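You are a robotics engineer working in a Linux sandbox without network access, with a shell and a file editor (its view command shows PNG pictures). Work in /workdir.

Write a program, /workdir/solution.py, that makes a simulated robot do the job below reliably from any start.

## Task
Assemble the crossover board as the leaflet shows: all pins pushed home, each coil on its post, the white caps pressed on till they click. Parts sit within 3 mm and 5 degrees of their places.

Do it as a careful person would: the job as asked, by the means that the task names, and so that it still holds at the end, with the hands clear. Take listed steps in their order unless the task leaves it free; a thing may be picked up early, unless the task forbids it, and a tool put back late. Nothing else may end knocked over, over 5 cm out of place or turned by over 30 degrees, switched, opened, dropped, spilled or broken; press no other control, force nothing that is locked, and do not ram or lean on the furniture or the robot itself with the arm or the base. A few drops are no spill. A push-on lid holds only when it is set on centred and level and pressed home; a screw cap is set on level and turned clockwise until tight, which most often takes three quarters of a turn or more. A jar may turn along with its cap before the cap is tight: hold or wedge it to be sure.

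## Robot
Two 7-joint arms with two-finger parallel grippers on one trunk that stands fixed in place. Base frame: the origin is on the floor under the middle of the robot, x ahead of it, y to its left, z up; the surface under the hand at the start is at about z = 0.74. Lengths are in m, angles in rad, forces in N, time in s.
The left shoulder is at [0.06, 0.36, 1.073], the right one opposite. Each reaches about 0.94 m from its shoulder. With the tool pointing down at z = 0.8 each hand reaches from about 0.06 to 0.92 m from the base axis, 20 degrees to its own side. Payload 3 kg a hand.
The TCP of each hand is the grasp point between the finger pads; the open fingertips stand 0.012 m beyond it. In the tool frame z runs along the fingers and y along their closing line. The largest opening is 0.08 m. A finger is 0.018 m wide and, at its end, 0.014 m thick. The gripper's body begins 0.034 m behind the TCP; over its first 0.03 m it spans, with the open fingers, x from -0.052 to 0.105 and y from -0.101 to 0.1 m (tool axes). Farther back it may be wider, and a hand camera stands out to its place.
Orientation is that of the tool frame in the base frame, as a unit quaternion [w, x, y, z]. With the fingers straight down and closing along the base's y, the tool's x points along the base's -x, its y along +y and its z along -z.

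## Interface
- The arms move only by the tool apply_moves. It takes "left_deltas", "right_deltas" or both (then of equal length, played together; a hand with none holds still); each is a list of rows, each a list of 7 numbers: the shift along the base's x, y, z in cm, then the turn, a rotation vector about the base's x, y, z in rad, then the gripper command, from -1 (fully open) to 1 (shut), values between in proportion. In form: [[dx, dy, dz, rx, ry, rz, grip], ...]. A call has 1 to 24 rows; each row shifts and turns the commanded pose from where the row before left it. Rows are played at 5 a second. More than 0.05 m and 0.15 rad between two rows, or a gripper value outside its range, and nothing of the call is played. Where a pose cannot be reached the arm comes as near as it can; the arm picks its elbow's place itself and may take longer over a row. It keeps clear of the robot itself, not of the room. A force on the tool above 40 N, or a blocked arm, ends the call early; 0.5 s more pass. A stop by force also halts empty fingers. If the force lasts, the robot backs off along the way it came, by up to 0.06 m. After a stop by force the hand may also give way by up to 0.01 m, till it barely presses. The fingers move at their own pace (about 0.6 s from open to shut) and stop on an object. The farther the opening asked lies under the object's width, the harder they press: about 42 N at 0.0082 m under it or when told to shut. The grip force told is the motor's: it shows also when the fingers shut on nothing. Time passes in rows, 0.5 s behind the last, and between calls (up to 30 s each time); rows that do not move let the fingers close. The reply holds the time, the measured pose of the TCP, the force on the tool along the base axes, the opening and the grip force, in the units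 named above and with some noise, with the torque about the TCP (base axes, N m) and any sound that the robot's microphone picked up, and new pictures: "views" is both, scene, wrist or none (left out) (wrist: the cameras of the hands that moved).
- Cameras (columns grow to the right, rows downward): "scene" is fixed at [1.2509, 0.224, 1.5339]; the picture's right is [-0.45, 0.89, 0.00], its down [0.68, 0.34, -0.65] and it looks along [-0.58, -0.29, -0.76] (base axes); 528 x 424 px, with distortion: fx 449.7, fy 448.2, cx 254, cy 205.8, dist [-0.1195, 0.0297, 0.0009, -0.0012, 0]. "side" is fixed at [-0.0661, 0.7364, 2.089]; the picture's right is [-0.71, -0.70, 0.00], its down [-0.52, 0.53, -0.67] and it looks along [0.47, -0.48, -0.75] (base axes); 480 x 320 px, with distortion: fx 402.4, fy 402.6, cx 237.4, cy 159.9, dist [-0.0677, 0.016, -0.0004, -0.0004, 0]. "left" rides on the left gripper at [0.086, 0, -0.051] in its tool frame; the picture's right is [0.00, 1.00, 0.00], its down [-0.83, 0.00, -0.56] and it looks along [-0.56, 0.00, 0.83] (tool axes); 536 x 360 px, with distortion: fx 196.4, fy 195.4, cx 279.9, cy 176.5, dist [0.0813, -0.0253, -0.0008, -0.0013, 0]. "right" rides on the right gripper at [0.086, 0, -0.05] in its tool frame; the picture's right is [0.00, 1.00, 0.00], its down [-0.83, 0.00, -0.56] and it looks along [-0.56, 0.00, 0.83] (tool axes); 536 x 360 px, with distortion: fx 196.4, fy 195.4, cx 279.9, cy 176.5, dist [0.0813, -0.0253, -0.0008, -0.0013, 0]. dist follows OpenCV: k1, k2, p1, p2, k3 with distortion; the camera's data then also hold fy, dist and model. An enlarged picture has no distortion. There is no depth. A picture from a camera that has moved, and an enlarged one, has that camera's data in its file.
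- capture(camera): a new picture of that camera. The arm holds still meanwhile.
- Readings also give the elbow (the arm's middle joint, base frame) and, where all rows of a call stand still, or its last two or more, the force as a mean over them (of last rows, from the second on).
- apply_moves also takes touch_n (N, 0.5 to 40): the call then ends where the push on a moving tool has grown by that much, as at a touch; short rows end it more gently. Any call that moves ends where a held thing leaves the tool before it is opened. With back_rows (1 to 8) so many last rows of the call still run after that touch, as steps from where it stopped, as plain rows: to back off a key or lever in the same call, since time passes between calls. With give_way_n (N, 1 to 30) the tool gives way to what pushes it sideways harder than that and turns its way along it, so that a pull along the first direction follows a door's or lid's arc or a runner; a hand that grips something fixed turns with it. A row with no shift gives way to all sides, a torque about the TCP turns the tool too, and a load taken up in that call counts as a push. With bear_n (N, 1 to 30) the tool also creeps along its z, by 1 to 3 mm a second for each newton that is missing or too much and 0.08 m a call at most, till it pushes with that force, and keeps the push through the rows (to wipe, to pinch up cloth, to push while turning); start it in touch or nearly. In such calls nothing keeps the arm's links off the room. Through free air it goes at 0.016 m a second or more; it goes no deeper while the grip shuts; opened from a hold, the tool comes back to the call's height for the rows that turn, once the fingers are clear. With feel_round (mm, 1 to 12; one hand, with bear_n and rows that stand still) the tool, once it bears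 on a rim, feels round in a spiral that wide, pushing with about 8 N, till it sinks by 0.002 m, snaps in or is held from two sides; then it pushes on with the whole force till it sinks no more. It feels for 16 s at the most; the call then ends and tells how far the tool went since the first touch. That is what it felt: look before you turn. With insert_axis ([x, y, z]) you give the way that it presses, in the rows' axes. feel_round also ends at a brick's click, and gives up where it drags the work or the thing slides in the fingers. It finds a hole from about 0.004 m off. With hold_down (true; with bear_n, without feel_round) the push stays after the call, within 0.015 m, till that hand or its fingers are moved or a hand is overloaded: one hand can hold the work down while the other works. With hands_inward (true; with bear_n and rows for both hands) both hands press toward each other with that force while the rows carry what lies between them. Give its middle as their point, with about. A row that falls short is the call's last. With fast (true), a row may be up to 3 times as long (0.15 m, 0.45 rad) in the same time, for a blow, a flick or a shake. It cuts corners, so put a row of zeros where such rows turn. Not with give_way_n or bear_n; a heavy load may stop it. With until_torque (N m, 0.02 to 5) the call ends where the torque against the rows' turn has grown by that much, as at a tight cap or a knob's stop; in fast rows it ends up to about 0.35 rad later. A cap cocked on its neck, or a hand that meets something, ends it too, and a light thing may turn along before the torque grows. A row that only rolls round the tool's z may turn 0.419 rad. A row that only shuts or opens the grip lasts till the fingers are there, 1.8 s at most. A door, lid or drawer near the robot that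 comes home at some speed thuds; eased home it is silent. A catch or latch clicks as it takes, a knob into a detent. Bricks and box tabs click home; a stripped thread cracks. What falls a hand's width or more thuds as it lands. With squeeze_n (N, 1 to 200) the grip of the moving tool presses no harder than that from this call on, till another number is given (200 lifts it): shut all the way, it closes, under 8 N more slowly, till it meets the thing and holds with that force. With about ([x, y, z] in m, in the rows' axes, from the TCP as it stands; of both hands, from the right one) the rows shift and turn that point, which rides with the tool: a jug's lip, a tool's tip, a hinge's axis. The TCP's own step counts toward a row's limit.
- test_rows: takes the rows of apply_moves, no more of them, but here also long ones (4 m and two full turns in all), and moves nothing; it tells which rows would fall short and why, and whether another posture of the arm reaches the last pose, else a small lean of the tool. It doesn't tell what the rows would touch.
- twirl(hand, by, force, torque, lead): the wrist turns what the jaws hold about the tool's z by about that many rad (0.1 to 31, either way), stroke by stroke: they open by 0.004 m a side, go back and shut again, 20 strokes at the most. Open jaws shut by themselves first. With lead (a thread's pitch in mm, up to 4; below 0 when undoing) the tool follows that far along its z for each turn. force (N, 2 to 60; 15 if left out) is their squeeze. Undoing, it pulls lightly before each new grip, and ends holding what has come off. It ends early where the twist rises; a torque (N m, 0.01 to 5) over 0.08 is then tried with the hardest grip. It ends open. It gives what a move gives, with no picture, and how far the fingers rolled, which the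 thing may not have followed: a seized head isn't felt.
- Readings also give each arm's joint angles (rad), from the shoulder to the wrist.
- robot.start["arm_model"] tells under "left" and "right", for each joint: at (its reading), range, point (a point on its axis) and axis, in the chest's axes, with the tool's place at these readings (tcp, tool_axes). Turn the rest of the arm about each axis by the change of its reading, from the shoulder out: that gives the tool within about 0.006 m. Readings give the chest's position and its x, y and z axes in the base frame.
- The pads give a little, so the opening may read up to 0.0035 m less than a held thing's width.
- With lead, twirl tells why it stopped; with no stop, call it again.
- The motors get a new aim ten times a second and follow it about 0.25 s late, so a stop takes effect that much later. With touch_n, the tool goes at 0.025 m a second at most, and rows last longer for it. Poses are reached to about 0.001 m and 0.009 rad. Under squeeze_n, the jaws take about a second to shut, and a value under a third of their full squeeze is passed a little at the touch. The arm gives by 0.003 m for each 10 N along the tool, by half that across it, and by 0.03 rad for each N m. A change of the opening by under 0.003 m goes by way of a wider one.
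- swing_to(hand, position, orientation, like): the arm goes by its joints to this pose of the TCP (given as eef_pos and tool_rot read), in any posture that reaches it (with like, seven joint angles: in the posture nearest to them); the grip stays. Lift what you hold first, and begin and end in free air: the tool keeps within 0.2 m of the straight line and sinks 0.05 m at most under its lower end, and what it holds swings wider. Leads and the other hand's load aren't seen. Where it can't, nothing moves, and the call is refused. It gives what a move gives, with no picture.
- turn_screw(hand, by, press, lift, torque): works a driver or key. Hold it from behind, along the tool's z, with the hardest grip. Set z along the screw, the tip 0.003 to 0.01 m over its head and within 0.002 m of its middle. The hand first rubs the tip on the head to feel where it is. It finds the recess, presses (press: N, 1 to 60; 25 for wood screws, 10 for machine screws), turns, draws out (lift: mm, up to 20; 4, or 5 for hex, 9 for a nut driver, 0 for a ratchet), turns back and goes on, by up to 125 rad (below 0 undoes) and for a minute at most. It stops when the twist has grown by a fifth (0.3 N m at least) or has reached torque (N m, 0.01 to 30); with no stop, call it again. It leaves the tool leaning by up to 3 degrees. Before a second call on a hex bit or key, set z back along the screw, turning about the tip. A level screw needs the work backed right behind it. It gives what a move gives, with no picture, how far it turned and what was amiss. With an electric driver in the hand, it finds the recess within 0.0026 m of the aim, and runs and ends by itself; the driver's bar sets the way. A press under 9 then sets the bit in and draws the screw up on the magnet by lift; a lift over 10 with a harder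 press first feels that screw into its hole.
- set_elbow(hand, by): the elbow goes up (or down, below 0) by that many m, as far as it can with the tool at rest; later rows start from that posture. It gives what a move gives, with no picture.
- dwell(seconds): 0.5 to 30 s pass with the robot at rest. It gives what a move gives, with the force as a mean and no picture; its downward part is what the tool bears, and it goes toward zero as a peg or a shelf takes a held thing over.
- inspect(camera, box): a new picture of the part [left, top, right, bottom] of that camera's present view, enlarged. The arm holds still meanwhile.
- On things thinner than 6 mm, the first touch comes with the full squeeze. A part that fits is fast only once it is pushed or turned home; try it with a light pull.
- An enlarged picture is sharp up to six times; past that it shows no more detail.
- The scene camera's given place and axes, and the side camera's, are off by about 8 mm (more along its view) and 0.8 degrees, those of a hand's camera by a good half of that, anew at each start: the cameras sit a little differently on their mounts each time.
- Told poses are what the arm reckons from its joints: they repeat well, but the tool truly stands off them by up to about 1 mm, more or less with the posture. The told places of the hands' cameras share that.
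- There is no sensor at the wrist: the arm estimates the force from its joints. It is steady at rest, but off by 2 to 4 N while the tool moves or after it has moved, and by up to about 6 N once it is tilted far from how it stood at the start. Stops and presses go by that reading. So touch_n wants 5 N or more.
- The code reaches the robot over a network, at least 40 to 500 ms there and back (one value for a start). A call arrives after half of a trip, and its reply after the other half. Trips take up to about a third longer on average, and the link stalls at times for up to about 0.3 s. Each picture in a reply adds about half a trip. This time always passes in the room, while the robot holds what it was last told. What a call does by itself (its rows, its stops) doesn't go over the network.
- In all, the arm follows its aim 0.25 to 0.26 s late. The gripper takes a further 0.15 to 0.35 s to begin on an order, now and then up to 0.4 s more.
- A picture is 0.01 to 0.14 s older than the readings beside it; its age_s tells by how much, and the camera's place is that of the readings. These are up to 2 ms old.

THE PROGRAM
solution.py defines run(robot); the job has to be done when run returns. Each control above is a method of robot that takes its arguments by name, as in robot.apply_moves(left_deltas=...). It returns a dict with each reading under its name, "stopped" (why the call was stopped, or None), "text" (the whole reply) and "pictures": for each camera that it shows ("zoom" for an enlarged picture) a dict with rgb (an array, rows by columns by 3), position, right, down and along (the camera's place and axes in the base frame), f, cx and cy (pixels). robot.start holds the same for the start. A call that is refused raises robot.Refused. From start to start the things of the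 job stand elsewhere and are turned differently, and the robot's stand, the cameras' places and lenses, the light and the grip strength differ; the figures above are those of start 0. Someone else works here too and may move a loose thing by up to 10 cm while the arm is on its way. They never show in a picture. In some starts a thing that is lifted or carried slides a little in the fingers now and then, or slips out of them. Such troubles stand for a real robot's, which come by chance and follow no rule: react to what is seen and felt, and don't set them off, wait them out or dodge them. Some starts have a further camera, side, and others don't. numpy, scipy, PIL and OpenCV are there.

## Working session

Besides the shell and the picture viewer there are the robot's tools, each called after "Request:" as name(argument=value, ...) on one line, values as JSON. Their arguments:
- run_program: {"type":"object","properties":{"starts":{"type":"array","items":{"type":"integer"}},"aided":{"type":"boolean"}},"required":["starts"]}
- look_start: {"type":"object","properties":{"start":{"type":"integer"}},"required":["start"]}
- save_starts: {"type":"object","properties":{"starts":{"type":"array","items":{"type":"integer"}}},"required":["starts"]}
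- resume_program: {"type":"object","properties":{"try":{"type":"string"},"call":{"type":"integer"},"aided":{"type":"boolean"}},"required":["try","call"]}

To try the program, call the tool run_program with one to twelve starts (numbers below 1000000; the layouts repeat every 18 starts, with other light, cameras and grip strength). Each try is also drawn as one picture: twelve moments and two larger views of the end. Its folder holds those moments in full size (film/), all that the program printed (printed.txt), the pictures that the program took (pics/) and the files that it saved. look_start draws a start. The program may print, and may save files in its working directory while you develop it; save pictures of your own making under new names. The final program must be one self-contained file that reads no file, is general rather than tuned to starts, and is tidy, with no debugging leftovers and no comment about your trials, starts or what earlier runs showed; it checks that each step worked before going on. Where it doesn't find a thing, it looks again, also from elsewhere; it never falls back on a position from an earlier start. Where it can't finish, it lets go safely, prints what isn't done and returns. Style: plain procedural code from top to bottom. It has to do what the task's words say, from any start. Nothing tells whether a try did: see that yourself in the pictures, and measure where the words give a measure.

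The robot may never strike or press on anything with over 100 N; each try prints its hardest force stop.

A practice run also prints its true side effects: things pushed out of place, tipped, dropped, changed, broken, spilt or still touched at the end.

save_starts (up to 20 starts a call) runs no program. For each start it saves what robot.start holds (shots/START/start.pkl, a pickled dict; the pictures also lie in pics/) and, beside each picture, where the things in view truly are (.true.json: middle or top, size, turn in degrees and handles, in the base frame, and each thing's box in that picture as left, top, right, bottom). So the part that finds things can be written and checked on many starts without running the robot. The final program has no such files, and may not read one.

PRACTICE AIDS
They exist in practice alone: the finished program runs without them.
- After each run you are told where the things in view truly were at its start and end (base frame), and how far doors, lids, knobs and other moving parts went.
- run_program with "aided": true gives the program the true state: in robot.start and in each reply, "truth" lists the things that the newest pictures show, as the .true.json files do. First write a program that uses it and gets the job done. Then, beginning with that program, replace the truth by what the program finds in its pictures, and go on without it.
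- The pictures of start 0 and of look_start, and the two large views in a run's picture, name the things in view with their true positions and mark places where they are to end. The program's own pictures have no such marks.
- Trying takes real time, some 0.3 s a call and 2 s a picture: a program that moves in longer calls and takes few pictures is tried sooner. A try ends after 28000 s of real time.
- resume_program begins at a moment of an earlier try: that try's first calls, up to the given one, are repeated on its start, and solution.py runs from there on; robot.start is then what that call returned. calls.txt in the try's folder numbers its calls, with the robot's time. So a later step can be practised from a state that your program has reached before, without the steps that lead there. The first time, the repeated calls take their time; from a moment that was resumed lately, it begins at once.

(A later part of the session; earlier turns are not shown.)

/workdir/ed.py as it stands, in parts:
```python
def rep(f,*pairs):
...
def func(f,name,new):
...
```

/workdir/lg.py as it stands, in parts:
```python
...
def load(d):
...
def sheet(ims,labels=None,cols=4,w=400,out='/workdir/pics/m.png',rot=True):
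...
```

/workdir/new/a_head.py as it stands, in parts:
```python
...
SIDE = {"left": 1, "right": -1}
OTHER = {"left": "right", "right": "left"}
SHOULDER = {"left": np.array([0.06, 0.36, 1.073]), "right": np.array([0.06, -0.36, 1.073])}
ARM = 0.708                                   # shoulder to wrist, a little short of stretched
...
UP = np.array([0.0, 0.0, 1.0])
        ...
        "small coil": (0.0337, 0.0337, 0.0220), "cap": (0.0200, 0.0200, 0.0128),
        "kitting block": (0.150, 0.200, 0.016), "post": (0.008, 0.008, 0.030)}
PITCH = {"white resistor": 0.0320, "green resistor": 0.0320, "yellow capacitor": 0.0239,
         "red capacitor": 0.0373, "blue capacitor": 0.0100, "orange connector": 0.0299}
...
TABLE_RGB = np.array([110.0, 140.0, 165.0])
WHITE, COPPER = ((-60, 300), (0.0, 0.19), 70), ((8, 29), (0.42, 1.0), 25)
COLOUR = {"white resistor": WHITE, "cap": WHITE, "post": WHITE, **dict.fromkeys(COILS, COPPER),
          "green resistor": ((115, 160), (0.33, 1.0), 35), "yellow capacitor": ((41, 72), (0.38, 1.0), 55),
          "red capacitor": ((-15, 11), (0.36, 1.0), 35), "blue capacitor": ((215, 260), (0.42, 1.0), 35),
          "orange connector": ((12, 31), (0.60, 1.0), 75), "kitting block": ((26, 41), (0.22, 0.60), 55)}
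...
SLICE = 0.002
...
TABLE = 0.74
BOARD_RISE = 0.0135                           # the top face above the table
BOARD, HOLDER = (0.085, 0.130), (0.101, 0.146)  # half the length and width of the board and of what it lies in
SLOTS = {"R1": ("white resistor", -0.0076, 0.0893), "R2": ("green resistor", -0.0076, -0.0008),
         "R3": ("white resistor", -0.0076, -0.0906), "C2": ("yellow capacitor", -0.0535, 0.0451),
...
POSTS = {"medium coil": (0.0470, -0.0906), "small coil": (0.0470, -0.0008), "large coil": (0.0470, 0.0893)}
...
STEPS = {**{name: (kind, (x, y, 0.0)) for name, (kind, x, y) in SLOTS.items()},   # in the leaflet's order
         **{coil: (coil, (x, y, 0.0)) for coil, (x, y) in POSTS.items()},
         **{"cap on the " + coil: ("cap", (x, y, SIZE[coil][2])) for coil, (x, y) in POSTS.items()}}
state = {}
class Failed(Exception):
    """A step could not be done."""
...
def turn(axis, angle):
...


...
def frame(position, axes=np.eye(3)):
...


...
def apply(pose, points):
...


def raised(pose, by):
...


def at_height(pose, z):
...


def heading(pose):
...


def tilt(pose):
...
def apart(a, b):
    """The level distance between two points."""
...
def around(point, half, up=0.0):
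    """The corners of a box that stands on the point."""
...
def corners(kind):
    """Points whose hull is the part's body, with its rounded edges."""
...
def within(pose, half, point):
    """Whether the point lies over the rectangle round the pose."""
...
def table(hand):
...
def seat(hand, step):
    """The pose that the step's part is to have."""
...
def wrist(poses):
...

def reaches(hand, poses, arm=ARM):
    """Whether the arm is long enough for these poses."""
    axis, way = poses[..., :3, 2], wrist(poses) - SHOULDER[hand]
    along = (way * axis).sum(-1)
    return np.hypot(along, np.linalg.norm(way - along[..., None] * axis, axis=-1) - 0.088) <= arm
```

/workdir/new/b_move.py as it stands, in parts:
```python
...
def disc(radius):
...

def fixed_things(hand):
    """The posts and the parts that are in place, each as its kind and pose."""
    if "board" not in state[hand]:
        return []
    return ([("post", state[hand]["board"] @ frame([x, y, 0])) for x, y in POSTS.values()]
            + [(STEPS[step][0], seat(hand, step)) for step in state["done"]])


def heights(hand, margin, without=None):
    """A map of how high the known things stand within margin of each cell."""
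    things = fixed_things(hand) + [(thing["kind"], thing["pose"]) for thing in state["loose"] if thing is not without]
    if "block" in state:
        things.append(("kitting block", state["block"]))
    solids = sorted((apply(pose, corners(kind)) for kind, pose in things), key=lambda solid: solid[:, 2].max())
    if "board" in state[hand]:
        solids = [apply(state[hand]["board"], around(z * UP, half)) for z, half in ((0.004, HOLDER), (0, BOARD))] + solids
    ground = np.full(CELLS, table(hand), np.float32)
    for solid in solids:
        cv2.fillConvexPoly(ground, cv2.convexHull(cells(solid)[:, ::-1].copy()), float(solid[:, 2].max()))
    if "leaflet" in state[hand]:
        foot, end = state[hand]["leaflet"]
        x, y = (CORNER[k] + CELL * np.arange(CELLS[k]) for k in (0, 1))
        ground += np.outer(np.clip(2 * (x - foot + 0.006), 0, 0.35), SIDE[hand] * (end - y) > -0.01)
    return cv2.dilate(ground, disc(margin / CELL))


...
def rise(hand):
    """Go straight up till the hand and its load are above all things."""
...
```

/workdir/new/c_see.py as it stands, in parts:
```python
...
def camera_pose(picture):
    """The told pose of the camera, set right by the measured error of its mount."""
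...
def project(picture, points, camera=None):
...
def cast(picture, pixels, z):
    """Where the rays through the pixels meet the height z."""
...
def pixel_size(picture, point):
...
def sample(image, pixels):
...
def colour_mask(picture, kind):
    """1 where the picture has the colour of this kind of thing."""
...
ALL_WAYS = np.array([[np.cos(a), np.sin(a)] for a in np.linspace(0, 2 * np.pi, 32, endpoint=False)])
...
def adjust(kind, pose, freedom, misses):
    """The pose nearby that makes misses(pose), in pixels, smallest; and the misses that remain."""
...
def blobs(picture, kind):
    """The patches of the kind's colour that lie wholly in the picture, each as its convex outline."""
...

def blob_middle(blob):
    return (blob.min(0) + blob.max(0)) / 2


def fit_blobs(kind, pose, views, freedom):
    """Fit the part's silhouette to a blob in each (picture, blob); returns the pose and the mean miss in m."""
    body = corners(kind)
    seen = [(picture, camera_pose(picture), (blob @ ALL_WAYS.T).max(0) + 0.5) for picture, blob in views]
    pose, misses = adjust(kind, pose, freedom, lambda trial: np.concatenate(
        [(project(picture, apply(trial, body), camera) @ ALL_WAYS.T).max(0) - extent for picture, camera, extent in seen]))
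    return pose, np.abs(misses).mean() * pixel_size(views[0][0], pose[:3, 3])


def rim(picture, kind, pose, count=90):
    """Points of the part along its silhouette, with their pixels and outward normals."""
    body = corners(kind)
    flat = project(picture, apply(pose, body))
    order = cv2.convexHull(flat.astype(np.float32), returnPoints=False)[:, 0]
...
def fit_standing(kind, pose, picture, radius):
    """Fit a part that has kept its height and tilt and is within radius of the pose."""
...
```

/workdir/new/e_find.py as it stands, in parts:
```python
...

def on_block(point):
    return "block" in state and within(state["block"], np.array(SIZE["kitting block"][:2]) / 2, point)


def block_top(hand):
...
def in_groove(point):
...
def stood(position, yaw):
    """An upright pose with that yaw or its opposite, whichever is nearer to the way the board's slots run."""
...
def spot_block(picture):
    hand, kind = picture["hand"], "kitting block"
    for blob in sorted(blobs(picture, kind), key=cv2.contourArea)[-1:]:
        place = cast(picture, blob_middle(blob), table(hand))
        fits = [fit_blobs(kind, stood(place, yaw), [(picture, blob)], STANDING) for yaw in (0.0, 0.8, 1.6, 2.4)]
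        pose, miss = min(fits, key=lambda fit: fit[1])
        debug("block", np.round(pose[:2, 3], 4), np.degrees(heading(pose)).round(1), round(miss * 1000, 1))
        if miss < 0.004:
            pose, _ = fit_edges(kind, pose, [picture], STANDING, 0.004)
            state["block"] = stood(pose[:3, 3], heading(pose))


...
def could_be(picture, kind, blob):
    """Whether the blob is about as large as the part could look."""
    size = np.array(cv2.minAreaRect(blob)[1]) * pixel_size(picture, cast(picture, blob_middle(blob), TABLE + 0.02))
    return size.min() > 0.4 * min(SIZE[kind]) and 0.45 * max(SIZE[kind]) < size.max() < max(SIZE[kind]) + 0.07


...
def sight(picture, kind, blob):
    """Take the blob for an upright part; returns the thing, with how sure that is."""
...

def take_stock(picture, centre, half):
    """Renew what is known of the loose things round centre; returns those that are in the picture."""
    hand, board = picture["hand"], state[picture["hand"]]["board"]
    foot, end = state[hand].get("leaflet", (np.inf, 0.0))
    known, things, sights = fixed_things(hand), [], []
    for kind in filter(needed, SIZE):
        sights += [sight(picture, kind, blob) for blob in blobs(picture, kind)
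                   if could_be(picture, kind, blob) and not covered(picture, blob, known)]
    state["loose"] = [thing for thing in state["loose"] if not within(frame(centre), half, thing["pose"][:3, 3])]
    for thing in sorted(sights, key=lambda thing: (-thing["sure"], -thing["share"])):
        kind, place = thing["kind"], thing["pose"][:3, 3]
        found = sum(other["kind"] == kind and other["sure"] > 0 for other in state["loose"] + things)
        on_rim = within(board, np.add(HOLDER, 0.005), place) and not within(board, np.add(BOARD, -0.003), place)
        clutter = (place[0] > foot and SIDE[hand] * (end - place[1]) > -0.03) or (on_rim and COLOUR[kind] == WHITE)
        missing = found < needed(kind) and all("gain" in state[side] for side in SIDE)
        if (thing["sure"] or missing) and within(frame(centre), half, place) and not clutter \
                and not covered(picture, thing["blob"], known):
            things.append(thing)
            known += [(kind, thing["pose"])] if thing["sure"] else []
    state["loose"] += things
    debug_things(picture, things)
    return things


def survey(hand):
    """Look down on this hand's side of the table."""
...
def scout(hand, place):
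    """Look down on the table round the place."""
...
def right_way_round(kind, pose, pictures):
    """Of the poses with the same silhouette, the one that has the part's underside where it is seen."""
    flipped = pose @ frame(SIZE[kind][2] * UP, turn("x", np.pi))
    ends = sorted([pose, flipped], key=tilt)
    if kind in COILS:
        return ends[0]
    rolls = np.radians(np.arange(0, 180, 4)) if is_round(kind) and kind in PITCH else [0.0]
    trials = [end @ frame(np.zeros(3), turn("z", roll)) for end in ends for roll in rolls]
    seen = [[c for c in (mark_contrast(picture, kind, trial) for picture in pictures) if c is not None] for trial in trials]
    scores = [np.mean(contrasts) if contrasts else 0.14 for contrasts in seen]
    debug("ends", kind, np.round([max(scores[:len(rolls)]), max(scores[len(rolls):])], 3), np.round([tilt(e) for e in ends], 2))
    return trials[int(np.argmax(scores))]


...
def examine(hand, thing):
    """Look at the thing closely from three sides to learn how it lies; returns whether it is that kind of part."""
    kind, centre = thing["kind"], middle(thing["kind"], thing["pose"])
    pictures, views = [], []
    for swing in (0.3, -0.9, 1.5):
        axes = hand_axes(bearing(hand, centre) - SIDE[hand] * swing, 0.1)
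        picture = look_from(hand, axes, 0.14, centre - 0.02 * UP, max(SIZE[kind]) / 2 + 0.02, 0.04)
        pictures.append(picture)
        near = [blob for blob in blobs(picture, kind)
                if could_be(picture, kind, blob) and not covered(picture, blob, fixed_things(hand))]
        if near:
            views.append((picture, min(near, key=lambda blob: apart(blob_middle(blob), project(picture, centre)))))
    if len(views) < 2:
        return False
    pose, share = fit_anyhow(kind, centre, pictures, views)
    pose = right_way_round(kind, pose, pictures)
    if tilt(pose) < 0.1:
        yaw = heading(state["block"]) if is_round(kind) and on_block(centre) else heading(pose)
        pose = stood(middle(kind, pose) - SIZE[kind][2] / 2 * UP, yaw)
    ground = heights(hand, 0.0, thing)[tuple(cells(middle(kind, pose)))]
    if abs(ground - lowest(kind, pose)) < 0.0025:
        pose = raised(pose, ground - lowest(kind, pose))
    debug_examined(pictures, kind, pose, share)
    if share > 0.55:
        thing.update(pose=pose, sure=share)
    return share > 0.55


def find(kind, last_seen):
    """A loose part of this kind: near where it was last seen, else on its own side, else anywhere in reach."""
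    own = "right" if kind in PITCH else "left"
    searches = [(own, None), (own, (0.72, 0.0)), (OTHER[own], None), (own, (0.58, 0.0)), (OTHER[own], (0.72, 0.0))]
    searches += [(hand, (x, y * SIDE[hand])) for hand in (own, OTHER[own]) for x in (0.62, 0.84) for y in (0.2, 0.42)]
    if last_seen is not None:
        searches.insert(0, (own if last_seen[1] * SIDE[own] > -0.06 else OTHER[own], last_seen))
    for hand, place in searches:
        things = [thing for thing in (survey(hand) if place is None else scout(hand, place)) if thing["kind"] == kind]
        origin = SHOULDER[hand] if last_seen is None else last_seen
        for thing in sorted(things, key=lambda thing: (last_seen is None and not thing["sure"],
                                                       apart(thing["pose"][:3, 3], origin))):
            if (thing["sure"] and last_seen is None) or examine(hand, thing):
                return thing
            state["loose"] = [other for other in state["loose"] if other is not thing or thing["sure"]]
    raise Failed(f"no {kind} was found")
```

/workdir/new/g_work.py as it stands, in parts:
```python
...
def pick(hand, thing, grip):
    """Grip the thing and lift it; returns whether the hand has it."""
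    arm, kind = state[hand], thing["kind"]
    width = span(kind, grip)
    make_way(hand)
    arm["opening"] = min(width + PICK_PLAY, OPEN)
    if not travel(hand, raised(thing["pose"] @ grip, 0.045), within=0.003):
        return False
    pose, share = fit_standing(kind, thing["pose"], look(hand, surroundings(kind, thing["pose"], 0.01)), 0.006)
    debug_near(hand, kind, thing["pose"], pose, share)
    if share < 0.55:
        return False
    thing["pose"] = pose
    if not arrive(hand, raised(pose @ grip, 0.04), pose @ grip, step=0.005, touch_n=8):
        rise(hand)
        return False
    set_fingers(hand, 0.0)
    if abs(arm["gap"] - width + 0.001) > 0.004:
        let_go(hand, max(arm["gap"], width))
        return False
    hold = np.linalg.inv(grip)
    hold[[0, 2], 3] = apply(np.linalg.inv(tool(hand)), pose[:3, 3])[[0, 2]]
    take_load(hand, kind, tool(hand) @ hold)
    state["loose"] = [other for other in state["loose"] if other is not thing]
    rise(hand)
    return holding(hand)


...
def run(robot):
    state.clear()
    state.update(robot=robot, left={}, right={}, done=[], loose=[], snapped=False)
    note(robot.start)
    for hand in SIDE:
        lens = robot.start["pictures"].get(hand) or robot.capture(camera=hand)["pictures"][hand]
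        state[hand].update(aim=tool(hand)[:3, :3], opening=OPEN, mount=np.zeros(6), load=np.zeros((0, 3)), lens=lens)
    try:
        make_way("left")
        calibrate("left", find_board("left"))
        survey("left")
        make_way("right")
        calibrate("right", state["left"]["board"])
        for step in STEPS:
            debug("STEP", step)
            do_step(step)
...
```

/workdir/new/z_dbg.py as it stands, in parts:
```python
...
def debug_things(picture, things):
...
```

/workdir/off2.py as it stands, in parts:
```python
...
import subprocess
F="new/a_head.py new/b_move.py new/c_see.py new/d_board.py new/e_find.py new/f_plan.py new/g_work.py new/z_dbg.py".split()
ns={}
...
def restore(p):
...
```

```bash
cd /workdir; cat lg.py; python3 - <<'E'
from off2 import *
L=lg.load('runs/016_start214')
print([(p['i'],p['tag']) for p in L][17:34])
ims=[]
for i in (19,21):
    p=L[i]; restore(p); p['rgb']=p['rgb'].astype(np.float32); colour_mask(p,'cap'); h,s,v=p['hsv']
    ims+= [p['rgb'].astype(np.uint8), cv2.applyColorMap(np.clip((h-120)*255/45,0,255).astype(np.uint8),cv2.COLORMAP_JET)[...,::-1], cv2.applyColorMap(np.clip((s-0.2)*255/0.7,0,255).astype(np.uint8),cv2.COLORMAP_JET)[...,::-1],cv2.applyColorMap(np.clip((v-40)*255/140,0,255).astype(np.uint8),cv2.COLORMAP_JET)[...,::-1]]
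lg.sheet([np.ascontiguousarray(i) for i in ims],['rgb','h','s','v']*2,4,420)
E
```

```text
import pickle,cv2,numpy as np,glob,sys
from PIL import Image, ImageDraw
def load(d):
    if isinstance(d,int): d=glob.glob(f'/workdir/runs/{d:03d}_*')[0]
    L=pickle.load(open(d+'/log.pkl','rb'))
    for i,p in enumerate(L): p['rgb']=cv2.imdecode(p['rgb'],1).astype(np.float32); p['i']=i
    return L
def sheet(ims,labels=None,cols=4,w=400,out='/workdir/pics/m.png',rot=True):
    h=w*357//536; rows=(len(ims)+cols-1)//cols
    W=Image.new('RGB',(w*cols,h*rows))
    for s,a in enumerate(ims):
        im=Image.fromarray(np.clip(a,0,255).astype(np.uint8))
        if rot: im=im.rotate(180)
        k=min(w/im.width,h/im.height); im=im.resize((int(im.width*k),int(im.height*k)),Image.LANCZOS)
        if labels: ImageDraw.Draw(im).text((2,2),str(labels[s]),fill=(255,0,255))
        W.paste(im,((s%cols)*w,(s//cols)*h))
    W.save(out)
if __name__=='__main__':
    L=load(int(sys.argv[1])); sel=[]
    for a in sys.argv[2].split(','):
        if a[0].isdigit():
            b=[int(x) for x in a.split('-')]; sel+=L[b[0]:b[-1]+1]
        else: sel+=[p for p in L if p['tag'].startswith(a)]
    sheet([p['rgb'] for p in sel],[f"{p['i']} {p['tag']}" for p in sel],*[int(x) for x in sys.argv[3:5]])
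[(17, 'survey'), (18, 'pick'), (19, 'scout'), (20, 'survey'), (21, 'examine'), (22, 'examine'), (23, 'examine'), (24, 'scout'), (25, 'survey'), (26, 'scout'), (27, 'scout'), (28, 'examine'), (29, 'examine'), (30, 'examine'), (31, 'scout'), (32, 'scout'), (33, 'scout')]
```

View /workdir/pics/m.png

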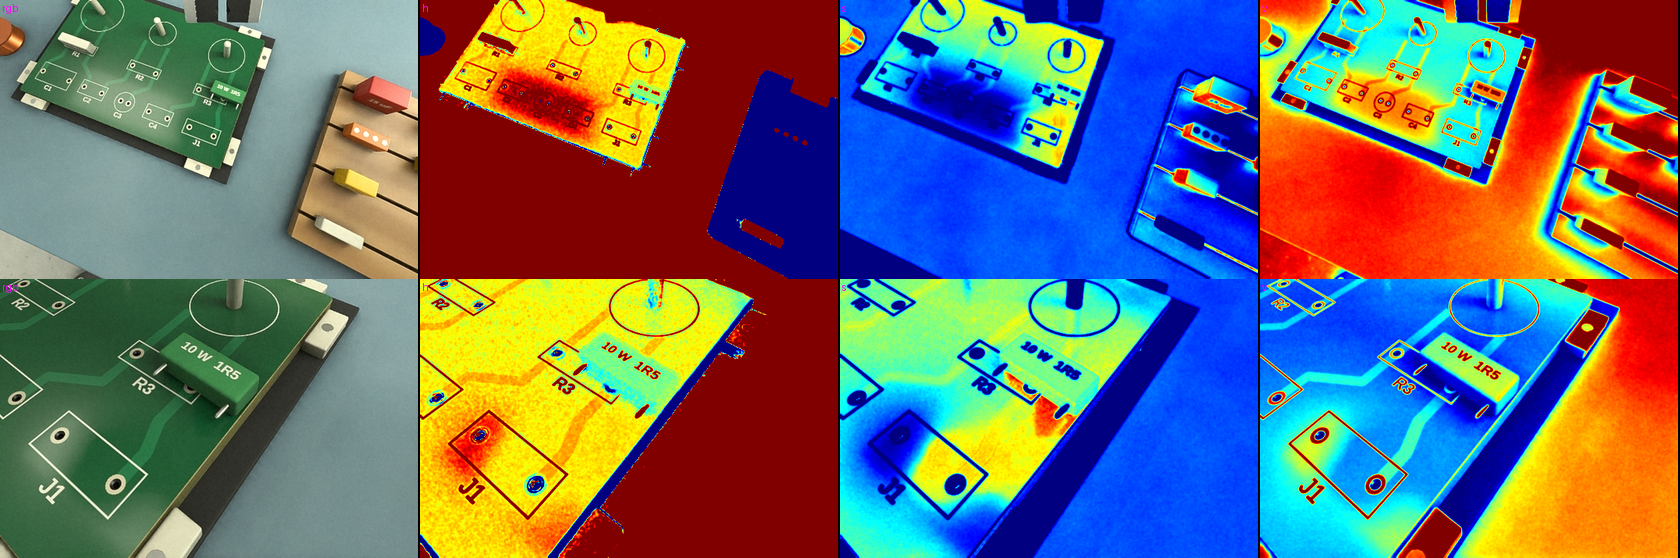

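```bash
cd /workdir; cat > t17.py <<'E'
from off2 import *
import sys
for d in sorted(glob.glob('runs/01[236]_*')):
    L=lg.load(d); out=[]
    last=pickle.loads(L[-1]['state'])
    for hand in ('right','left'):
        if 'gain' not in last[hand]: continue
        state.clear(); state.update(last)
        bh=[];rh=[]
        for p in L:
            if p['hand']!=hand: continue
            if p['tag']=='calibrate':
                colour_mask(p,'cap'); h,s,v=p['hsv']; m=(h>120)&(h<175)&(s>0.4); bh.append(np.percentile(h[m],[5,50]))
            elif p['tag'] in('pick','deliver','scout','examine') and len(rh)<12:
                for t in p['truth']:
                    if t['name']=='green resistor':
                        px=project(p,np.array(t['centre'])+[0,0,0.003]+np.random.uniform(-1,1,(200,3))*0.003)
                        if (px>0).all() and (px<[535,356]).all():
                            colour_mask(p,'cap'); h,s,v=[sample(c,px) for c in p['hsv']]; m=(h>100)&(h<175)&(s>0.3)
                            if m.sum()>100: rh.append(np.percentile(h[m],[50,90]))
        out.append(f"{hand[0]} board {np.round(np.median(bh,0))} res {np.round(np.median(rh,0)) if rh else ''}")
    print(d[5:],*out)
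E
python3 t17.py
```

```text
012_start0 r board [149. 150.] res [143. 144.] l board [148. 149.] res [143. 144.]
012_start12 r board [148. 150.] res [144. 145.] l board [147. 149.] res [144. 144.]
012_start8 r board [148. 150.] res [143. 144.] l board [147. 149.] res [141. 142.]
013_start200 r board [149. 151.] res [144. 145.] l board [147. 149.] res [141. 142.]
013_start201 r board [147. 150.] res [142. 143.] l board [146. 148.] res 
013_start202 r board [149. 150.] res [144. 145.] l board [148. 150.] res [143. 144.]
013_start203 r board [147. 148.] res [142. 142.] l board [147. 149.] res 
013_start204 r board [148. 150.] res [143. 144.] l board [148. 149.] res 
013_start205 r board [149. 150.] res [143. 144.] l board [147. 149.] res 
013_start206 r board [148. 150.] res [143. 144.] l board [148. 150.] res [142. 143.]
013_start207 r board [148. 150.] res [143. 144.] l board [147. 149.] res [141. 142.]
013_start208 r board [149. 150.] res [143. 144.] l board [148. 149.] res [141. 142.]
013_start209 r board [149. 151.] res [144. 144.] l board [147. 149.] res [138. 142.]
016_start200 r board [149. 150.] res [143. 144.] l board [147. 149.] res [142. 143.]
016_start202 r board [149. 150.] res [144. 145.] l board [148. 149.] res [144. 144.]
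016_start210 r board [147. 149.] res [142. 143.] l board [146. 148.] res 
016_start211 r board [150. 151.] res [144. 145.] l board [148. 149.] res [143. 144.]
016_start212 r board [147. 149.] res [142. 143.] l board [148. 149.] res [142. 143.]
016_start213 r board [148. 150.] res [143. 143.] l board [147. 149.] res [140. 143.]
016_start214 r board [147. 149.] res [143. 144.] l board [149. 150.] res [143. 143.]
016_start215 r board [148. 149.] res [141. 143.] l board [147. 149.] res 
016_start216 r board [149. 150.] res [143. 144.] l board [148. 149.] res 
016_start217 r board [149. 151.] res [143. 144.] l board [148. 149.] res [142. 143.]
```

```bash
cd /workdir; sed -n '/\[565\] plan/,/scout/p' runs/016_start215/trace.txt | cut -c1-300 | head -40; grep -c ELBOW runs/016_*/trace.txt; grep -h "elb=" runs/016_*/trace.txt | grep " r n=" | sed 's/.*elb=//;s/ .*//' | sort -n | head -3; grep -l "leant\|blocked" runs/016_*/trace.txt
```

```text
[565] plan right orange connector [ 0.599 -0.03   0.758] tw2.89 lean-51 roll-0 -> [ 0.69  -0.273  0.775] tw0.28 lean28 roll0 tilt11 [3.6]
   . 566 t=813.2 w=901 r n=3  [0.5955, -0.0142, 0.8225] F=[1.1, -0.6, -0.4] gap=0.0496 elb=-0.25 q6=0.54 
   . 567 t=814.4 w=902 r n=2  [0.596, -0.0169, 0.8234] F=[0.0, 0.8, 0.3] gap=0.0496 elb=-0.24 q6=0.40 
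   . 568 t=815.5 w=903 r n=2  [0.5965, -0.0204, 0.8228] F=[0.1, 1.7, 0.8] gap=0.0496 elb=-0.23 q6=0.26 
   . 569 t=816.6 w=904 r n=2  [0.5969, -0.0224, 0.8226] F=[0.0, 0.6, 0.3] gap=0.0496 elb=-0.20 q6=0.09 
   . 570 t=817.6 w=905 r n=1  [0.5974, -0.023, 0.8229] F=[1.0, 0.9, 0.5] gap=0.0496 elb=-0.18 q6=-0.01 
   . 571 t=818.7 w=905 r n=1  [0.5975, -0.0244, 0.8224] F=[0.4, -0.5, 0.2] gap=0.0496 elb=-0.14 q6=-0.17 
   . 572 t=820.4 w=907 r n=1  [0.5979, -0.027, 0.8225] F=[0.7, 1.0, -0.3] gap=0.0496 elb=-0.09 q6=-0.38 
   . 573 t=822.7 ELBOW r [0.5983, -0.0268, 0.823] [0.1991, -0.1311, 1.2591] None
   . 574 t=823.6 w=909 r n=1  [0.5976, -0.0273, 0.8229] F=[1.5, 0.7, -1.3] gap=0.0496 elb=-0.13 q6=-0.41 
   . 575 t=824.5 w=909 r n=1  [0.5982, -0.0285, 0.823] F=[0.3, 0.2, -0.8] gap=0.0496 elb=-0.13 q6=-0.52 
   . 576 t=825.6 w=910 r n=3  [0.5991, -0.0289, 0.8231] F=[-0.5, 0.1, -1.2] gap=0.0496 elb=-0.11 q6=-0.56 right hand out of reach, approached as far as the arm can: row 1 (row 1: joint 6 at its end (1 is at the shoulder); short by 0.001 m and 0.052 rad)
   . 577 t=826.6 ELBOW r [0.5993, -0.0292, 0.823] [0.1969, -0.1079, 1.2299] None
   . 578 t=828.1 w=912 r n=2  [0.5998, -0.0293, 0.827] F=[0.3, 1.3, -1.3] gap=0.0044 elb=-0.11 q6=-0.47 
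   . 579 t=829.8 ELBOW r [0.6009, -0.0292, 0.8274] [0.237, -0.156, 1.2569] None
   . 580 t=830.7 w=914 r n=1  [0.6014, -0.0274, 0.831] F=[1.2, 1.5, -0.8] gap=0.0044 elb=-0.15 q6=-0.41 
   . 581 t=831.7 w=915 r n=1  [0.603, -0.027, 0.8353] F=[-0.8, 1.2, -0.9] gap=0.0044 elb=-0.13 q6=-0.27 
   . 582 t=832.7 w=915 r n=1  [0.6041, -0.0271, 0.8391] F=[1.1, 0.7, 0.0] gap=0.0044 elb=-0.11 q6=-0.08 
   . 583 t=835.9 ELBOW r [0.6051, -0.0263, 0.8394] [0.2201, -0.17, 1.2849] None
   . 584 t=836.8 w=918 r n=1  [0.6061, -0.026, 0.8432] F=[0.9, -0.1, -0.5] gap=0.0044 elb=-0.20 q6=0.10 
   . 585 t=838.4 w=920 r n=1  [0.6068, -0.0244, 0.847] F=[0.8, -2.4, 0.1] gap=0.0044 elb=-0.21 q6=0.19 
   . 586 t=839.5 w=921 r n=2  [0.6099, -0.023, 0.8554] F=[0.7, 1.5, 0.3] gap=0.0044 elb=-0.23 q6=0.36 
   . 587 t=840.8 w=924 r n=2  [0.6119, -0.0216, 0.8632] F=[0.0, 0.1, -0.7] gap=0.0044 elb=-0.24 q6=0.50 
   . 588 t=842.0 w=925 r n=2  [0.6149, -0.0203, 0.8714] F=[-0.3, 0.4, -1.7] gap=0.0044 elb=-0.24 q6=0.65 
   . 589 t=843.3 w=926 r n=3  [0.6195, -0.0186, 0.8831] F=[-0.5, -0.4, 0.1] gap=0.0044 elb=-0.24 q6=0.83 
   . 590 t=845.2 w=927 r n=6  [0.6286, -0.0135, 0.9082] F=[0.7, -0.3, -0.1] gap=0.0044 elb=-0.22 q6=1.12 
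   . 591 t=846.7 w=928 r n=4  [0.6343, -0.0099, 0.9262] F=[0.9, 0.4, 0.1] gap=0.0044 elb=-0.21 q6=1.32 
   . 592 t=848.2 w=929 r n=4  [0.6378, -0.0081, 0.935] F=[0.3, -1.0, -0.5] gap=0.0044 elb=-0.21 q6=1.41 
   . 593 w=931 picture 82 scout
runs/016_start200/trace.txt:5
runs/016_start202/trace.txt:3
runs/016_start210/trace.txt:4
runs/016_start211/trace.txt:2
runs/016_start212/trace.txt:14
runs/016_start213/trace.txt:13
runs/016_start214/trace.txt:2
runs/016_start215/trace.txt:50
runs/016_start216/trace.txt:4
runs/016_start217/trace.txt:23
-0.47
-0.45
-0.45
```

```bash
cd /workdir; python3 - <<'E'
from off2 import *
L=lg.load('runs/016_start214'); state.clear(); state.update(pickle.loads(L[-1]['state']))
print([(p['i'],p['hand'],p['tag']) for p in L if p['tag'] in('find_board','scout')])
ims=[]
for z in (0.002,-0.008):
  for i in (0,24):
    p=L[i]; b=state[p['hand']]['board']
    x,y=np.meshgrid(np.arange(-110,110,0.5)/1000,np.arange(-160,160,0.5)/1000,indexing='ij')
    im=sample(p['rgb'],project(p,apply(b,np.stack([x,y,0*x+z],-1)))).astype(np.uint8).copy()
    for v in range(-100,101,20): cv2.line(im,(0,(v+110)*2),(640,(v+110)*2),(255,0,255),1) ; cv2.putText(im,str(v),(0,(v+110)*2),0,0.4,(255,255,0))
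    for v in range(-140,141,20): cv2.line(im,((v+160)*2,0),((v+160)*2,440),(255,0,255),1); cv2.putText(im,str(v),((v+160)*2,12),0,0.35,(255,255,0))
    ims.append(im)
cv2.imwrite('pics/m.png',np.vstack([np.hstack(ims[:2]),np.hstack(ims[2:])])[...,::-1])
E
```

```text
[(0, 'left', 'find_board'), (19, 'right', 'scout'), (24, 'right', 'scout'), (26, 'right', 'scout'), (27, 'left', 'scout'), (31, 'right', 'scout'), (32, 'right', 'scout'), (33, 'right', 'scout'), (34, 'right', 'scout'), (35, 'left', 'scout'), (36, 'left', 'scout'), (37, 'left', 'scout'), (38, 'left', 'scout')]
```

View /workdir/pics/m.png

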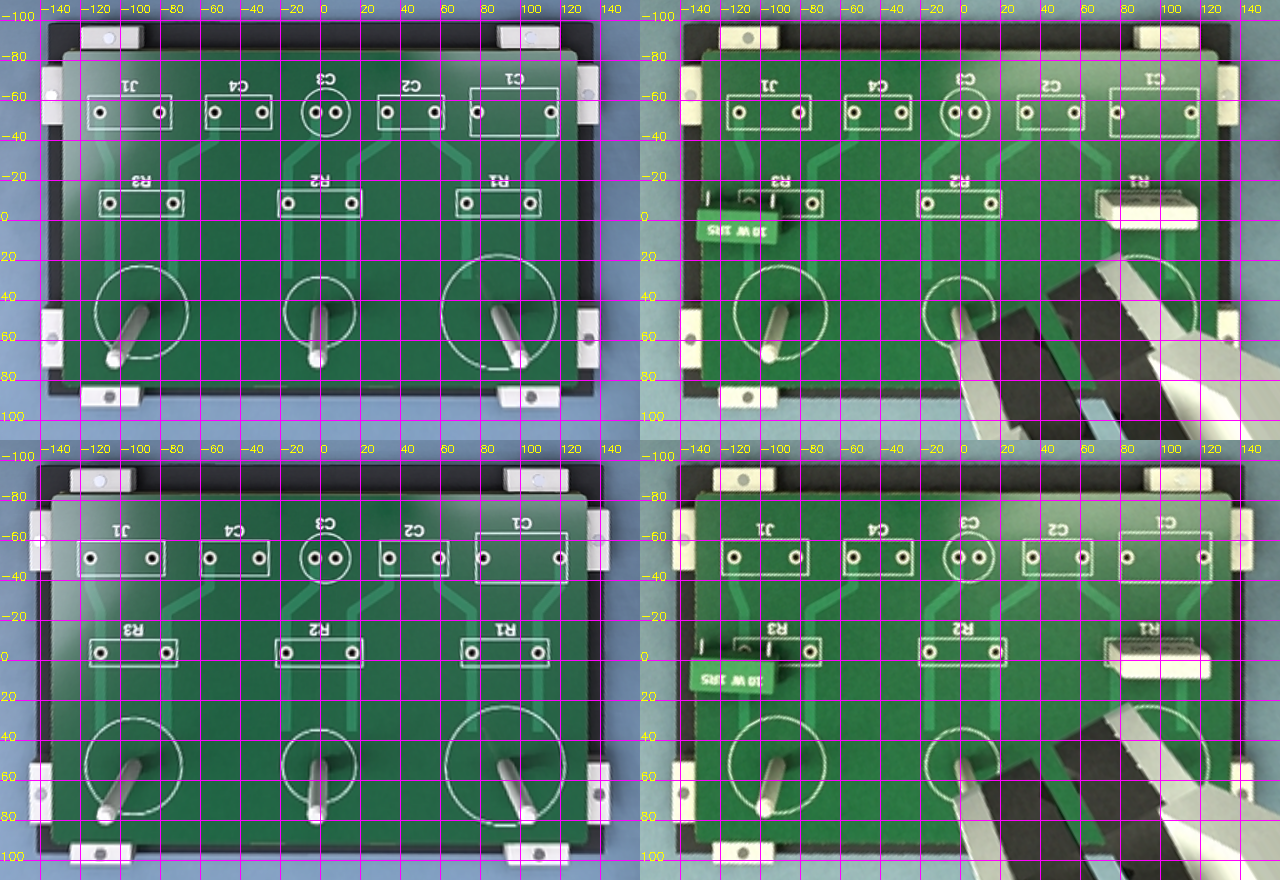

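```bash
cd /workdir; cp -r new new_bak_016; grep -h "ends" runs/01[36]_*/trace.txt | grep "3.14\]\|\[0\.[0-9]* *2\." | cut -d' ' -f2- | sort | uniq | awk '{print}' | cut -c1-70 | column -c 200 | head -30; python3 - <<'E'
from ed import *
rep('a_head.py','''"kitting block": (0.150, 0.200, 0.016), "post": (0.008, 0.008, 0.030)}''','''"kitting block": (0.150, 0.200, 0.016), "post": (0.008, 0.008, 0.030), "stop": (0.031, 0.011, 0.010)}''',
'''"post": WHITE, **dict''','''"post": WHITE, "stop": WHITE, **dict''',
'''BOARD, HOLDER = (0.085, 0.130), (0.101, 0.146)  # half the length and width of the board and of what it lies in
''','''BOARD, HOLDER = (0.085, 0.130), (0.098, 0.143)  # half the length and width of the board and of the plate under it
STOPS = [(x * i, y * j, yaw) for x, y, yaw in ((0.061, 0.136, 0.0), (0.091, 0.105, np.pi / 2))
         for i in (-1, 1) for j in (-1, 1)]   # the white blocks that keep the board on the plate
''','''def reaches(hand, poses, arm=ARM):''','''def wrist_bend(hand, poses):
    """How far the fingers point below the forearm's line, with the elbow up."""
    way, axis = wrist(poses) - SHOULDER[hand], poses[..., :3, 2]
    out = np.hypot(way[..., 0], way[..., 1])
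    pitch = np.arctan2(axis[..., 2], (axis * way)[..., :2].sum(-1) / out)
    joint = out + 1j * way[..., 2] - 0.088j * np.exp(1j * pitch)
    at_wrist = np.arccos(np.clip((np.abs(joint) ** 2 + 0.393 ** 2 - 0.327 ** 2) / (2 * 0.393 * np.abs(joint)), -1, 1))
    return np.angle(joint) - at_wrist - 0.212 - pitch


def reaches(hand, poses, arm=ARM):''')
func('b_move.py','fixed_things','''def fixed_things(hand):
    """The posts, the stops and the parts that are in place, each as its kind and pose."""
    if "board" not in state[hand]:
        return []
    board = state[hand]["board"]
    return ([("post", board @ frame([x, y, 0])) for x, y in POSTS.values()]
            + [("stop", board @ frame([x, y, -0.009], turn("z", yaw))) for x, y, yaw in STOPS]
            + [(STEPS[step][0], seat(hand, step)) for step in state["done"]])
''')
rep('b_move.py','''((0.004, HOLDER), (0, BOARD))''','''((-0.007, HOLDER), (0, BOARD))''')

func('c_see.py','colour_mask','''def fill(picture, solids):
    """1 where the picture shows one of the solids, each given as points."""
    mask = np.zeros(picture["rgb"].shape[:2], np.uint8)
    for points in solids:
        cv2.fillConvexPoly(mask, cv2.convexHull(np.rint(project(picture, points).clip(-9999, 9999)).astype(np.int32)), 1)
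    return mask


def colour_mask(picture, kind):
    """1 where the picture has the colour of this kind of thing."""
    arm = state[picture["hand"]]
    if "hsv" not in picture:
        picture["hsv"] = cv2.split(cv2.cvtColor(cv2.GaussianBlur(picture["rgb"], (0, 0), 0.8) * arm["gain"], cv2.COLOR_RGB2HSV))
    hue, saturation, value = picture["hsv"]
    (first, last), (palest, richest), darkest = COLOUR[kind]
    mask = ((hue - first) % 360 <= last - first) & (saturation >= palest) & (saturation <= richest) & (value > darkest)
    if COLOUR[kind] == GREEN:                 # the board is green too, but a little bluer
        board = mask & (fill(picture, [apply(arm["board"], around([0, 0, 0], np.add(BOARD, 0.003)))]) > 0)
        mask[board] = hue[board] < np.median(hue[board]) - 3.5 if board.any() else False
    return mask.astype(np.uint8)
''')
rep('a_head.py','''WHITE, COPPER = ((-60, 300), (0.0, 0.19), 70), ((8, 29), (0.42, 1.0), 25)''','''WHITE, COPPER, GREEN = ((-60, 300), (0.0, 0.19), 70), ((8, 29), (0.42, 1.0), 25), ((115, 160), (0.33, 1.0), 35)''',
'''"green resistor": ((115, 160), (0.33, 1.0), 35), "yellow''','''"green resistor": GREEN, "yellow''')
func('c_see.py','blobs','''def blobs(picture, kind, known=()):
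    """The patches of the kind's colour that lie wholly in the picture and aren't the known things (kinds and poses).

    Each is given by its outermost pixels in ALL_WAYS, with a third column that tells where a known thing may hide more.
    """
    pixel = pixel_size(picture, cast(picture, np.array(picture["rgb"].shape[1::-1]) / 2, TABLE))
    alike, hiding = (cv2.dilate(fill(picture, [apply(pose, corners(other)) for other, pose in some]), disc(margin / pixel))
                     for some, margin in (([k for k in known if COLOUR[k[0]] == COLOUR[kind]], 0.0015), (known, 0.0025)))
    mask, tidying = colour_mask(picture, kind) > alike, [(cv2.MORPH_CLOSE, 0.003), (cv2.MORPH_OPEN, 0.0012)]
    for operation, radius in tidying[::-1] if COLOUR[kind] in (WHITE, GREEN) else tidying:
        mask = cv2.morphologyEx(mask.astype(np.uint8), operation, disc(max(radius / pixel, 1)))
    found = []
    for outline in cv2.findContours(mask, cv2.RETR_EXTERNAL, cv2.CHAIN_APPROX_SIMPLE)[0]:
        x, y = outline[(outline[:, 0] @ ALL_WAYS.T).argmax(0), 0].T
        if cv2.contourArea(outline) > 30 and 0 < x.min() < x.max() < mask.shape[1] - 1 and 0 < y.min() < y.max() < len(mask) - 1:
            found.append(np.c_[x, y, hiding[y, x]])
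    return found
''')
func('c_see.py','blob_middle','''def blob_middle(blob):
    return (blob.min(0) + blob.max(0))[:2] / 2
''')
func('c_see.py','fit_blobs','''def fit_blobs(kind, pose, views, freedom):
    """Fit the part's silhouette to a blob in each (picture, blob); returns the pose and the mean miss in m."""
    body, cameras = corners(kind), [camera_pose(picture) for picture, _ in views]
    edges = np.vstack([blob for _, blob in views])
    extents = (edges[:, :2] * np.tile(ALL_WAYS, (len(views), 1))).sum(1) + 0.5

    def misses(trial):
        beyond = np.concatenate([(project(picture, apply(trial, body), camera) @ ALL_WAYS.T).max(0)
                                 for (picture, _), camera in zip(views, cameras)]) - extents
        return np.where((edges[:, 2] > 0) & (beyond > 0), 0.05 * beyond, beyond)
    pose, left = adjust(kind, pose, freedom, misses)
    return pose, np.abs(left).mean() * pixel_size(views[0][0], pose[:3, 3])
''')
rep('e_find.py','''sorted(blobs(picture, kind), key=cv2.contourArea)[-1:]''','''sorted(blobs(picture, kind), key=lambda blob: cv2.contourArea(blob[:, :2].copy()))[-1:]''',
'''cv2.minAreaRect(blob)[1]''','''cv2.minAreaRect(blob[:, :2].copy())[1]''')
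func('e_find.py','covered','''def known_things(hand, things):
    """The kind and pose of all that is fixed, and of those of the things that are known for sure."""
    return fixed_things(hand) + [(thing["kind"], thing["pose"]) for thing in things if thing["sure"]]


def covered(picture, blob, known):
    """Whether the blob's middle lies on one of the known things."""
    column, row = blob_middle(blob).astype(int)
    return fill(picture, [apply(pose, corners(kind)) for kind, pose in known])[row, column] > 0
''')
func('e_find.py','sight','''def sight(picture, kind, guess, radius):
    """Look for an upright part round the guess; returns the thing, with how sure that is."""
    top = raised(guess, SIZE[kind][2] - SLICE)
    pose, share = max(fit_standing(kind, guess, picture, radius), fit_standing(kind + " top", top, picture, radius),
                      key=lambda fit: fit[1])
    pose, place = at_height(pose, guess[2, 3]), pose[:3, 3]
    steady = in_groove(place) if kind in PITCH else not within(state[picture["hand"]]["board"], HOLDER, place)
    sure = share if steady and share > 0.65 else 0.0
    return {"kind": kind, "pose": pose if sure else guess, "sure": sure, "share": share}


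def standing_at(picture, kind, blob):
    """The pose of an upright part that would be seen at the blob."""
    hand, height = picture["hand"], SIZE[kind][2]
    ground = block_top(hand) if on_block(cast(picture, blob_middle(blob), block_top(hand) + height / 2)) else table(hand)
    place = cast(picture, blob_middle(blob), ground + 0.6 * height) - 0.6 * height * UP
    return stood(place, heading(state["block"]) if "block" in state else np.pi / 2)
''')
func('e_find.py','take_stock','''def take_stock(picture, centre, half):
    """Renew what is known of the loose things round centre; returns those that are in the picture."""
    hand = picture["hand"]
    foot, end = state[hand].get("leaflet", (np.inf, 0.0))
    before = [thing for thing in state["loose"] if within(frame(centre), half, thing["pose"][:3, 3])]
    forget(*before)
    things = [sight(picture, thing["kind"], thing["pose"], 0.004) for thing in before
              if thing["sure"] and tilt(thing["pose"]) < 0.01]
    things = [thing for thing in things if thing["sure"] > 0.8]
    known = known_things(hand, things + state["loose"])
    sights = [(sight(picture, kind, standing_at(picture, kind, blob), 0.01), blob)
              for kind in filter(needed, SIZE) for blob in blobs(picture, kind, known) if could_be(picture, kind, blob)]
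    for thing, blob in sorted(sights, key=lambda pair: (-pair[0]["sure"], -pair[0]["share"])):
        kind, place = thing["kind"], thing["pose"][:3, 3]
        if covered(picture, blob, known_things(hand, things)):
            thing["sure"] = 0.0
        found = sum(other["kind"] == kind and other["sure"] > 0 for other in state["loose"] + things)
        missing = found < needed(kind) and all("gain" in state[side] for side in SIDE)
        on_leaflet = place[0] > foot and SIDE[hand] * (end - place[1]) > -0.03
        if (thing["sure"] or missing) and within(frame(centre), half, place) and not on_leaflet:
            things.append(thing)
    state["loose"] += things
    debug_things(picture, things)
    return things
''')
rep('e_find.py','''def on_block(point):''','''def forget(*things):
    state["loose"] = [other for other in state["loose"] if not any(other is thing for thing in things)]


def on_block(point):''',
'''        near = [blob for blob in blobs(picture, kind)
                if could_be(picture, kind, blob) and not covered(picture, blob, fixed_things(hand))]
''','''        near = [blob for blob in blobs(picture, kind, known) if could_be(picture, kind, blob)]
''','''    pictures, views = [], []
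''','''    known, pictures, views = known_things(hand, [other for other in state["loose"] if other is not thing]), [], []
''','''    scores = [np.mean(contrasts) if contrasts else 0.14 for contrasts in seen]
''','''    unseen = 0.28 if tilt(ends[0]) < 0.1 and in_groove(ends[0][:3, 3]) else 0.14
    scores = [np.mean(contrasts) if contrasts else unseen for contrasts in seen]
''')
func('e_find.py','find','''def find(kind, last_seen):
    """A loose part of this kind: near where it was last seen, else on its own side, else anywhere in reach."""
    own = "right" if kind in PITCH else "left"
    searches = [(own, None), (own, (0.72, 0.0)), (OTHER[own], None), (own, (0.58, 0.0)), (OTHER[own], (0.72, 0.0))]
    searches += [(hand, (x, y * SIDE[hand])) for hand in (own, OTHER[own]) for x in (0.62, 0.84) for y in (0.2, 0.42)]
    if last_seen is not None:
        searches.insert(0, (own if last_seen[1] * SIDE[own] > -0.06 else OTHER[own], last_seen))
    for hand, place in searches:
        things = [thing for thing in (survey(hand) if place is None else scout(hand, place)) if thing["kind"] == kind]
        origin = SHOULDER[hand] if last_seen is None else last_seen
        for thing in sorted(things, key=lambda thing: (last_seen is None and not thing["sure"],
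                                                       apart(thing["pose"][:3, 3], origin) - 0.1 * thing["share"])):
            if (thing["sure"] and last_seen is None) or examine(hand, thing):
                forget(*[other for other in state["loose"] if not other["sure"] and COLOUR[other["kind"]] == COLOUR[kind]])
                return thing
            if not thing["sure"]:
                forget(thing)
    raise Failed(f"no {kind} was found")
''')
rep('g_work.py','''    state["loose"] = [other for other in state["loose"] if other is not thing]
    rise(hand)''','''    forget(thing)
    rise(hand)''','''            state["loose"] = [other for other in state["loose"] if other is not thing]
            return''','''            forget(thing)
            return''')
E
cat t16.py
```

```text
# replay surveys / near looks / holds / examines of logged runs with the present code
from off2 import *
import sys,re
from t12 import err
from t15 import replay
mode=sys.argv[1]; dirs=sorted(sum([glob.glob('runs/'+a.replace('s','_start')) for a in sys.argv[2:]],[]))
R={}
def cerr(p,kind,pose):
    c=apply(pose,[0,0,(SIZE[kind][2]-(PIN if kind in PITCH else 0))/2]); ts=[x for x in p['truth'] if x['name'].replace('coil cap','cap')==kind]
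    return min([(c-x['centre'])*1000 for x in ts]+[np.full(3,99.)],key=np.linalg.norm)
for d in dirs:
    L=lg.load(d)
    if mode=='survey':
        for p in L:
            if p['tag']!='survey': continue
            restore(p); h=p['hand']; c=np.array([0.73,0.23 if h=="left" else -0.27,table(h)])
            if 'gain' not in state[h]: balance_colours(p); spot_leaflet(p,c,(0.24,0.19))
            spot_block(p)
            for t in take_stock(p,c,(0.24,0.19)):
                if t['sure']: R.setdefault(t['kind'],[]).append([t['share'],err(p,t)])
                else: print(d,p['i'],t['kind'],round(t['share'],2),round(err(p,t)))
    if mode=='hold':
        for p in L:
            if p['tag']!='deliver': continue
            restore(p); h=p['hand']; kind=STEPS[list(STEPS)[len(state['done'])]][0]
            ns['_LINES'].clear(); check_hold(h,kind,p); q=float(re.search(r'q([\d.]+)',ns['_LINES'][-1]).group(1))
            e=cerr(p,kind,p['tool']@state[h]['hold']); R.setdefault(kind,[]).append([q,*e])
            if abs(e[2])>2 or q<0.5: print(d,ns['_LINES'][-1])
    if mode=='examine':
        ii=[p['i'] for p in L if p['tag']=='examine'][::3]
        for i in ii:
            restore(L[i]); kind=STEPS[list(STEPS)[len(state['done'])]][0]; t0=time.time(); ns['_LINES'].clear()
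            replay(L,i,kind); print(d[5:],' '.join(l[4:] for l in ns['_LINES']).replace(kind,''),round(time.time()-t0,1))
for k,v in R.items():
    v=np.array(v); print(f"{k:17s}",len(v),'min',v.min(0).round(2),'median',np.median(v,0).round(2),'max',v.max(0).round(2))bash: column: command not found
```

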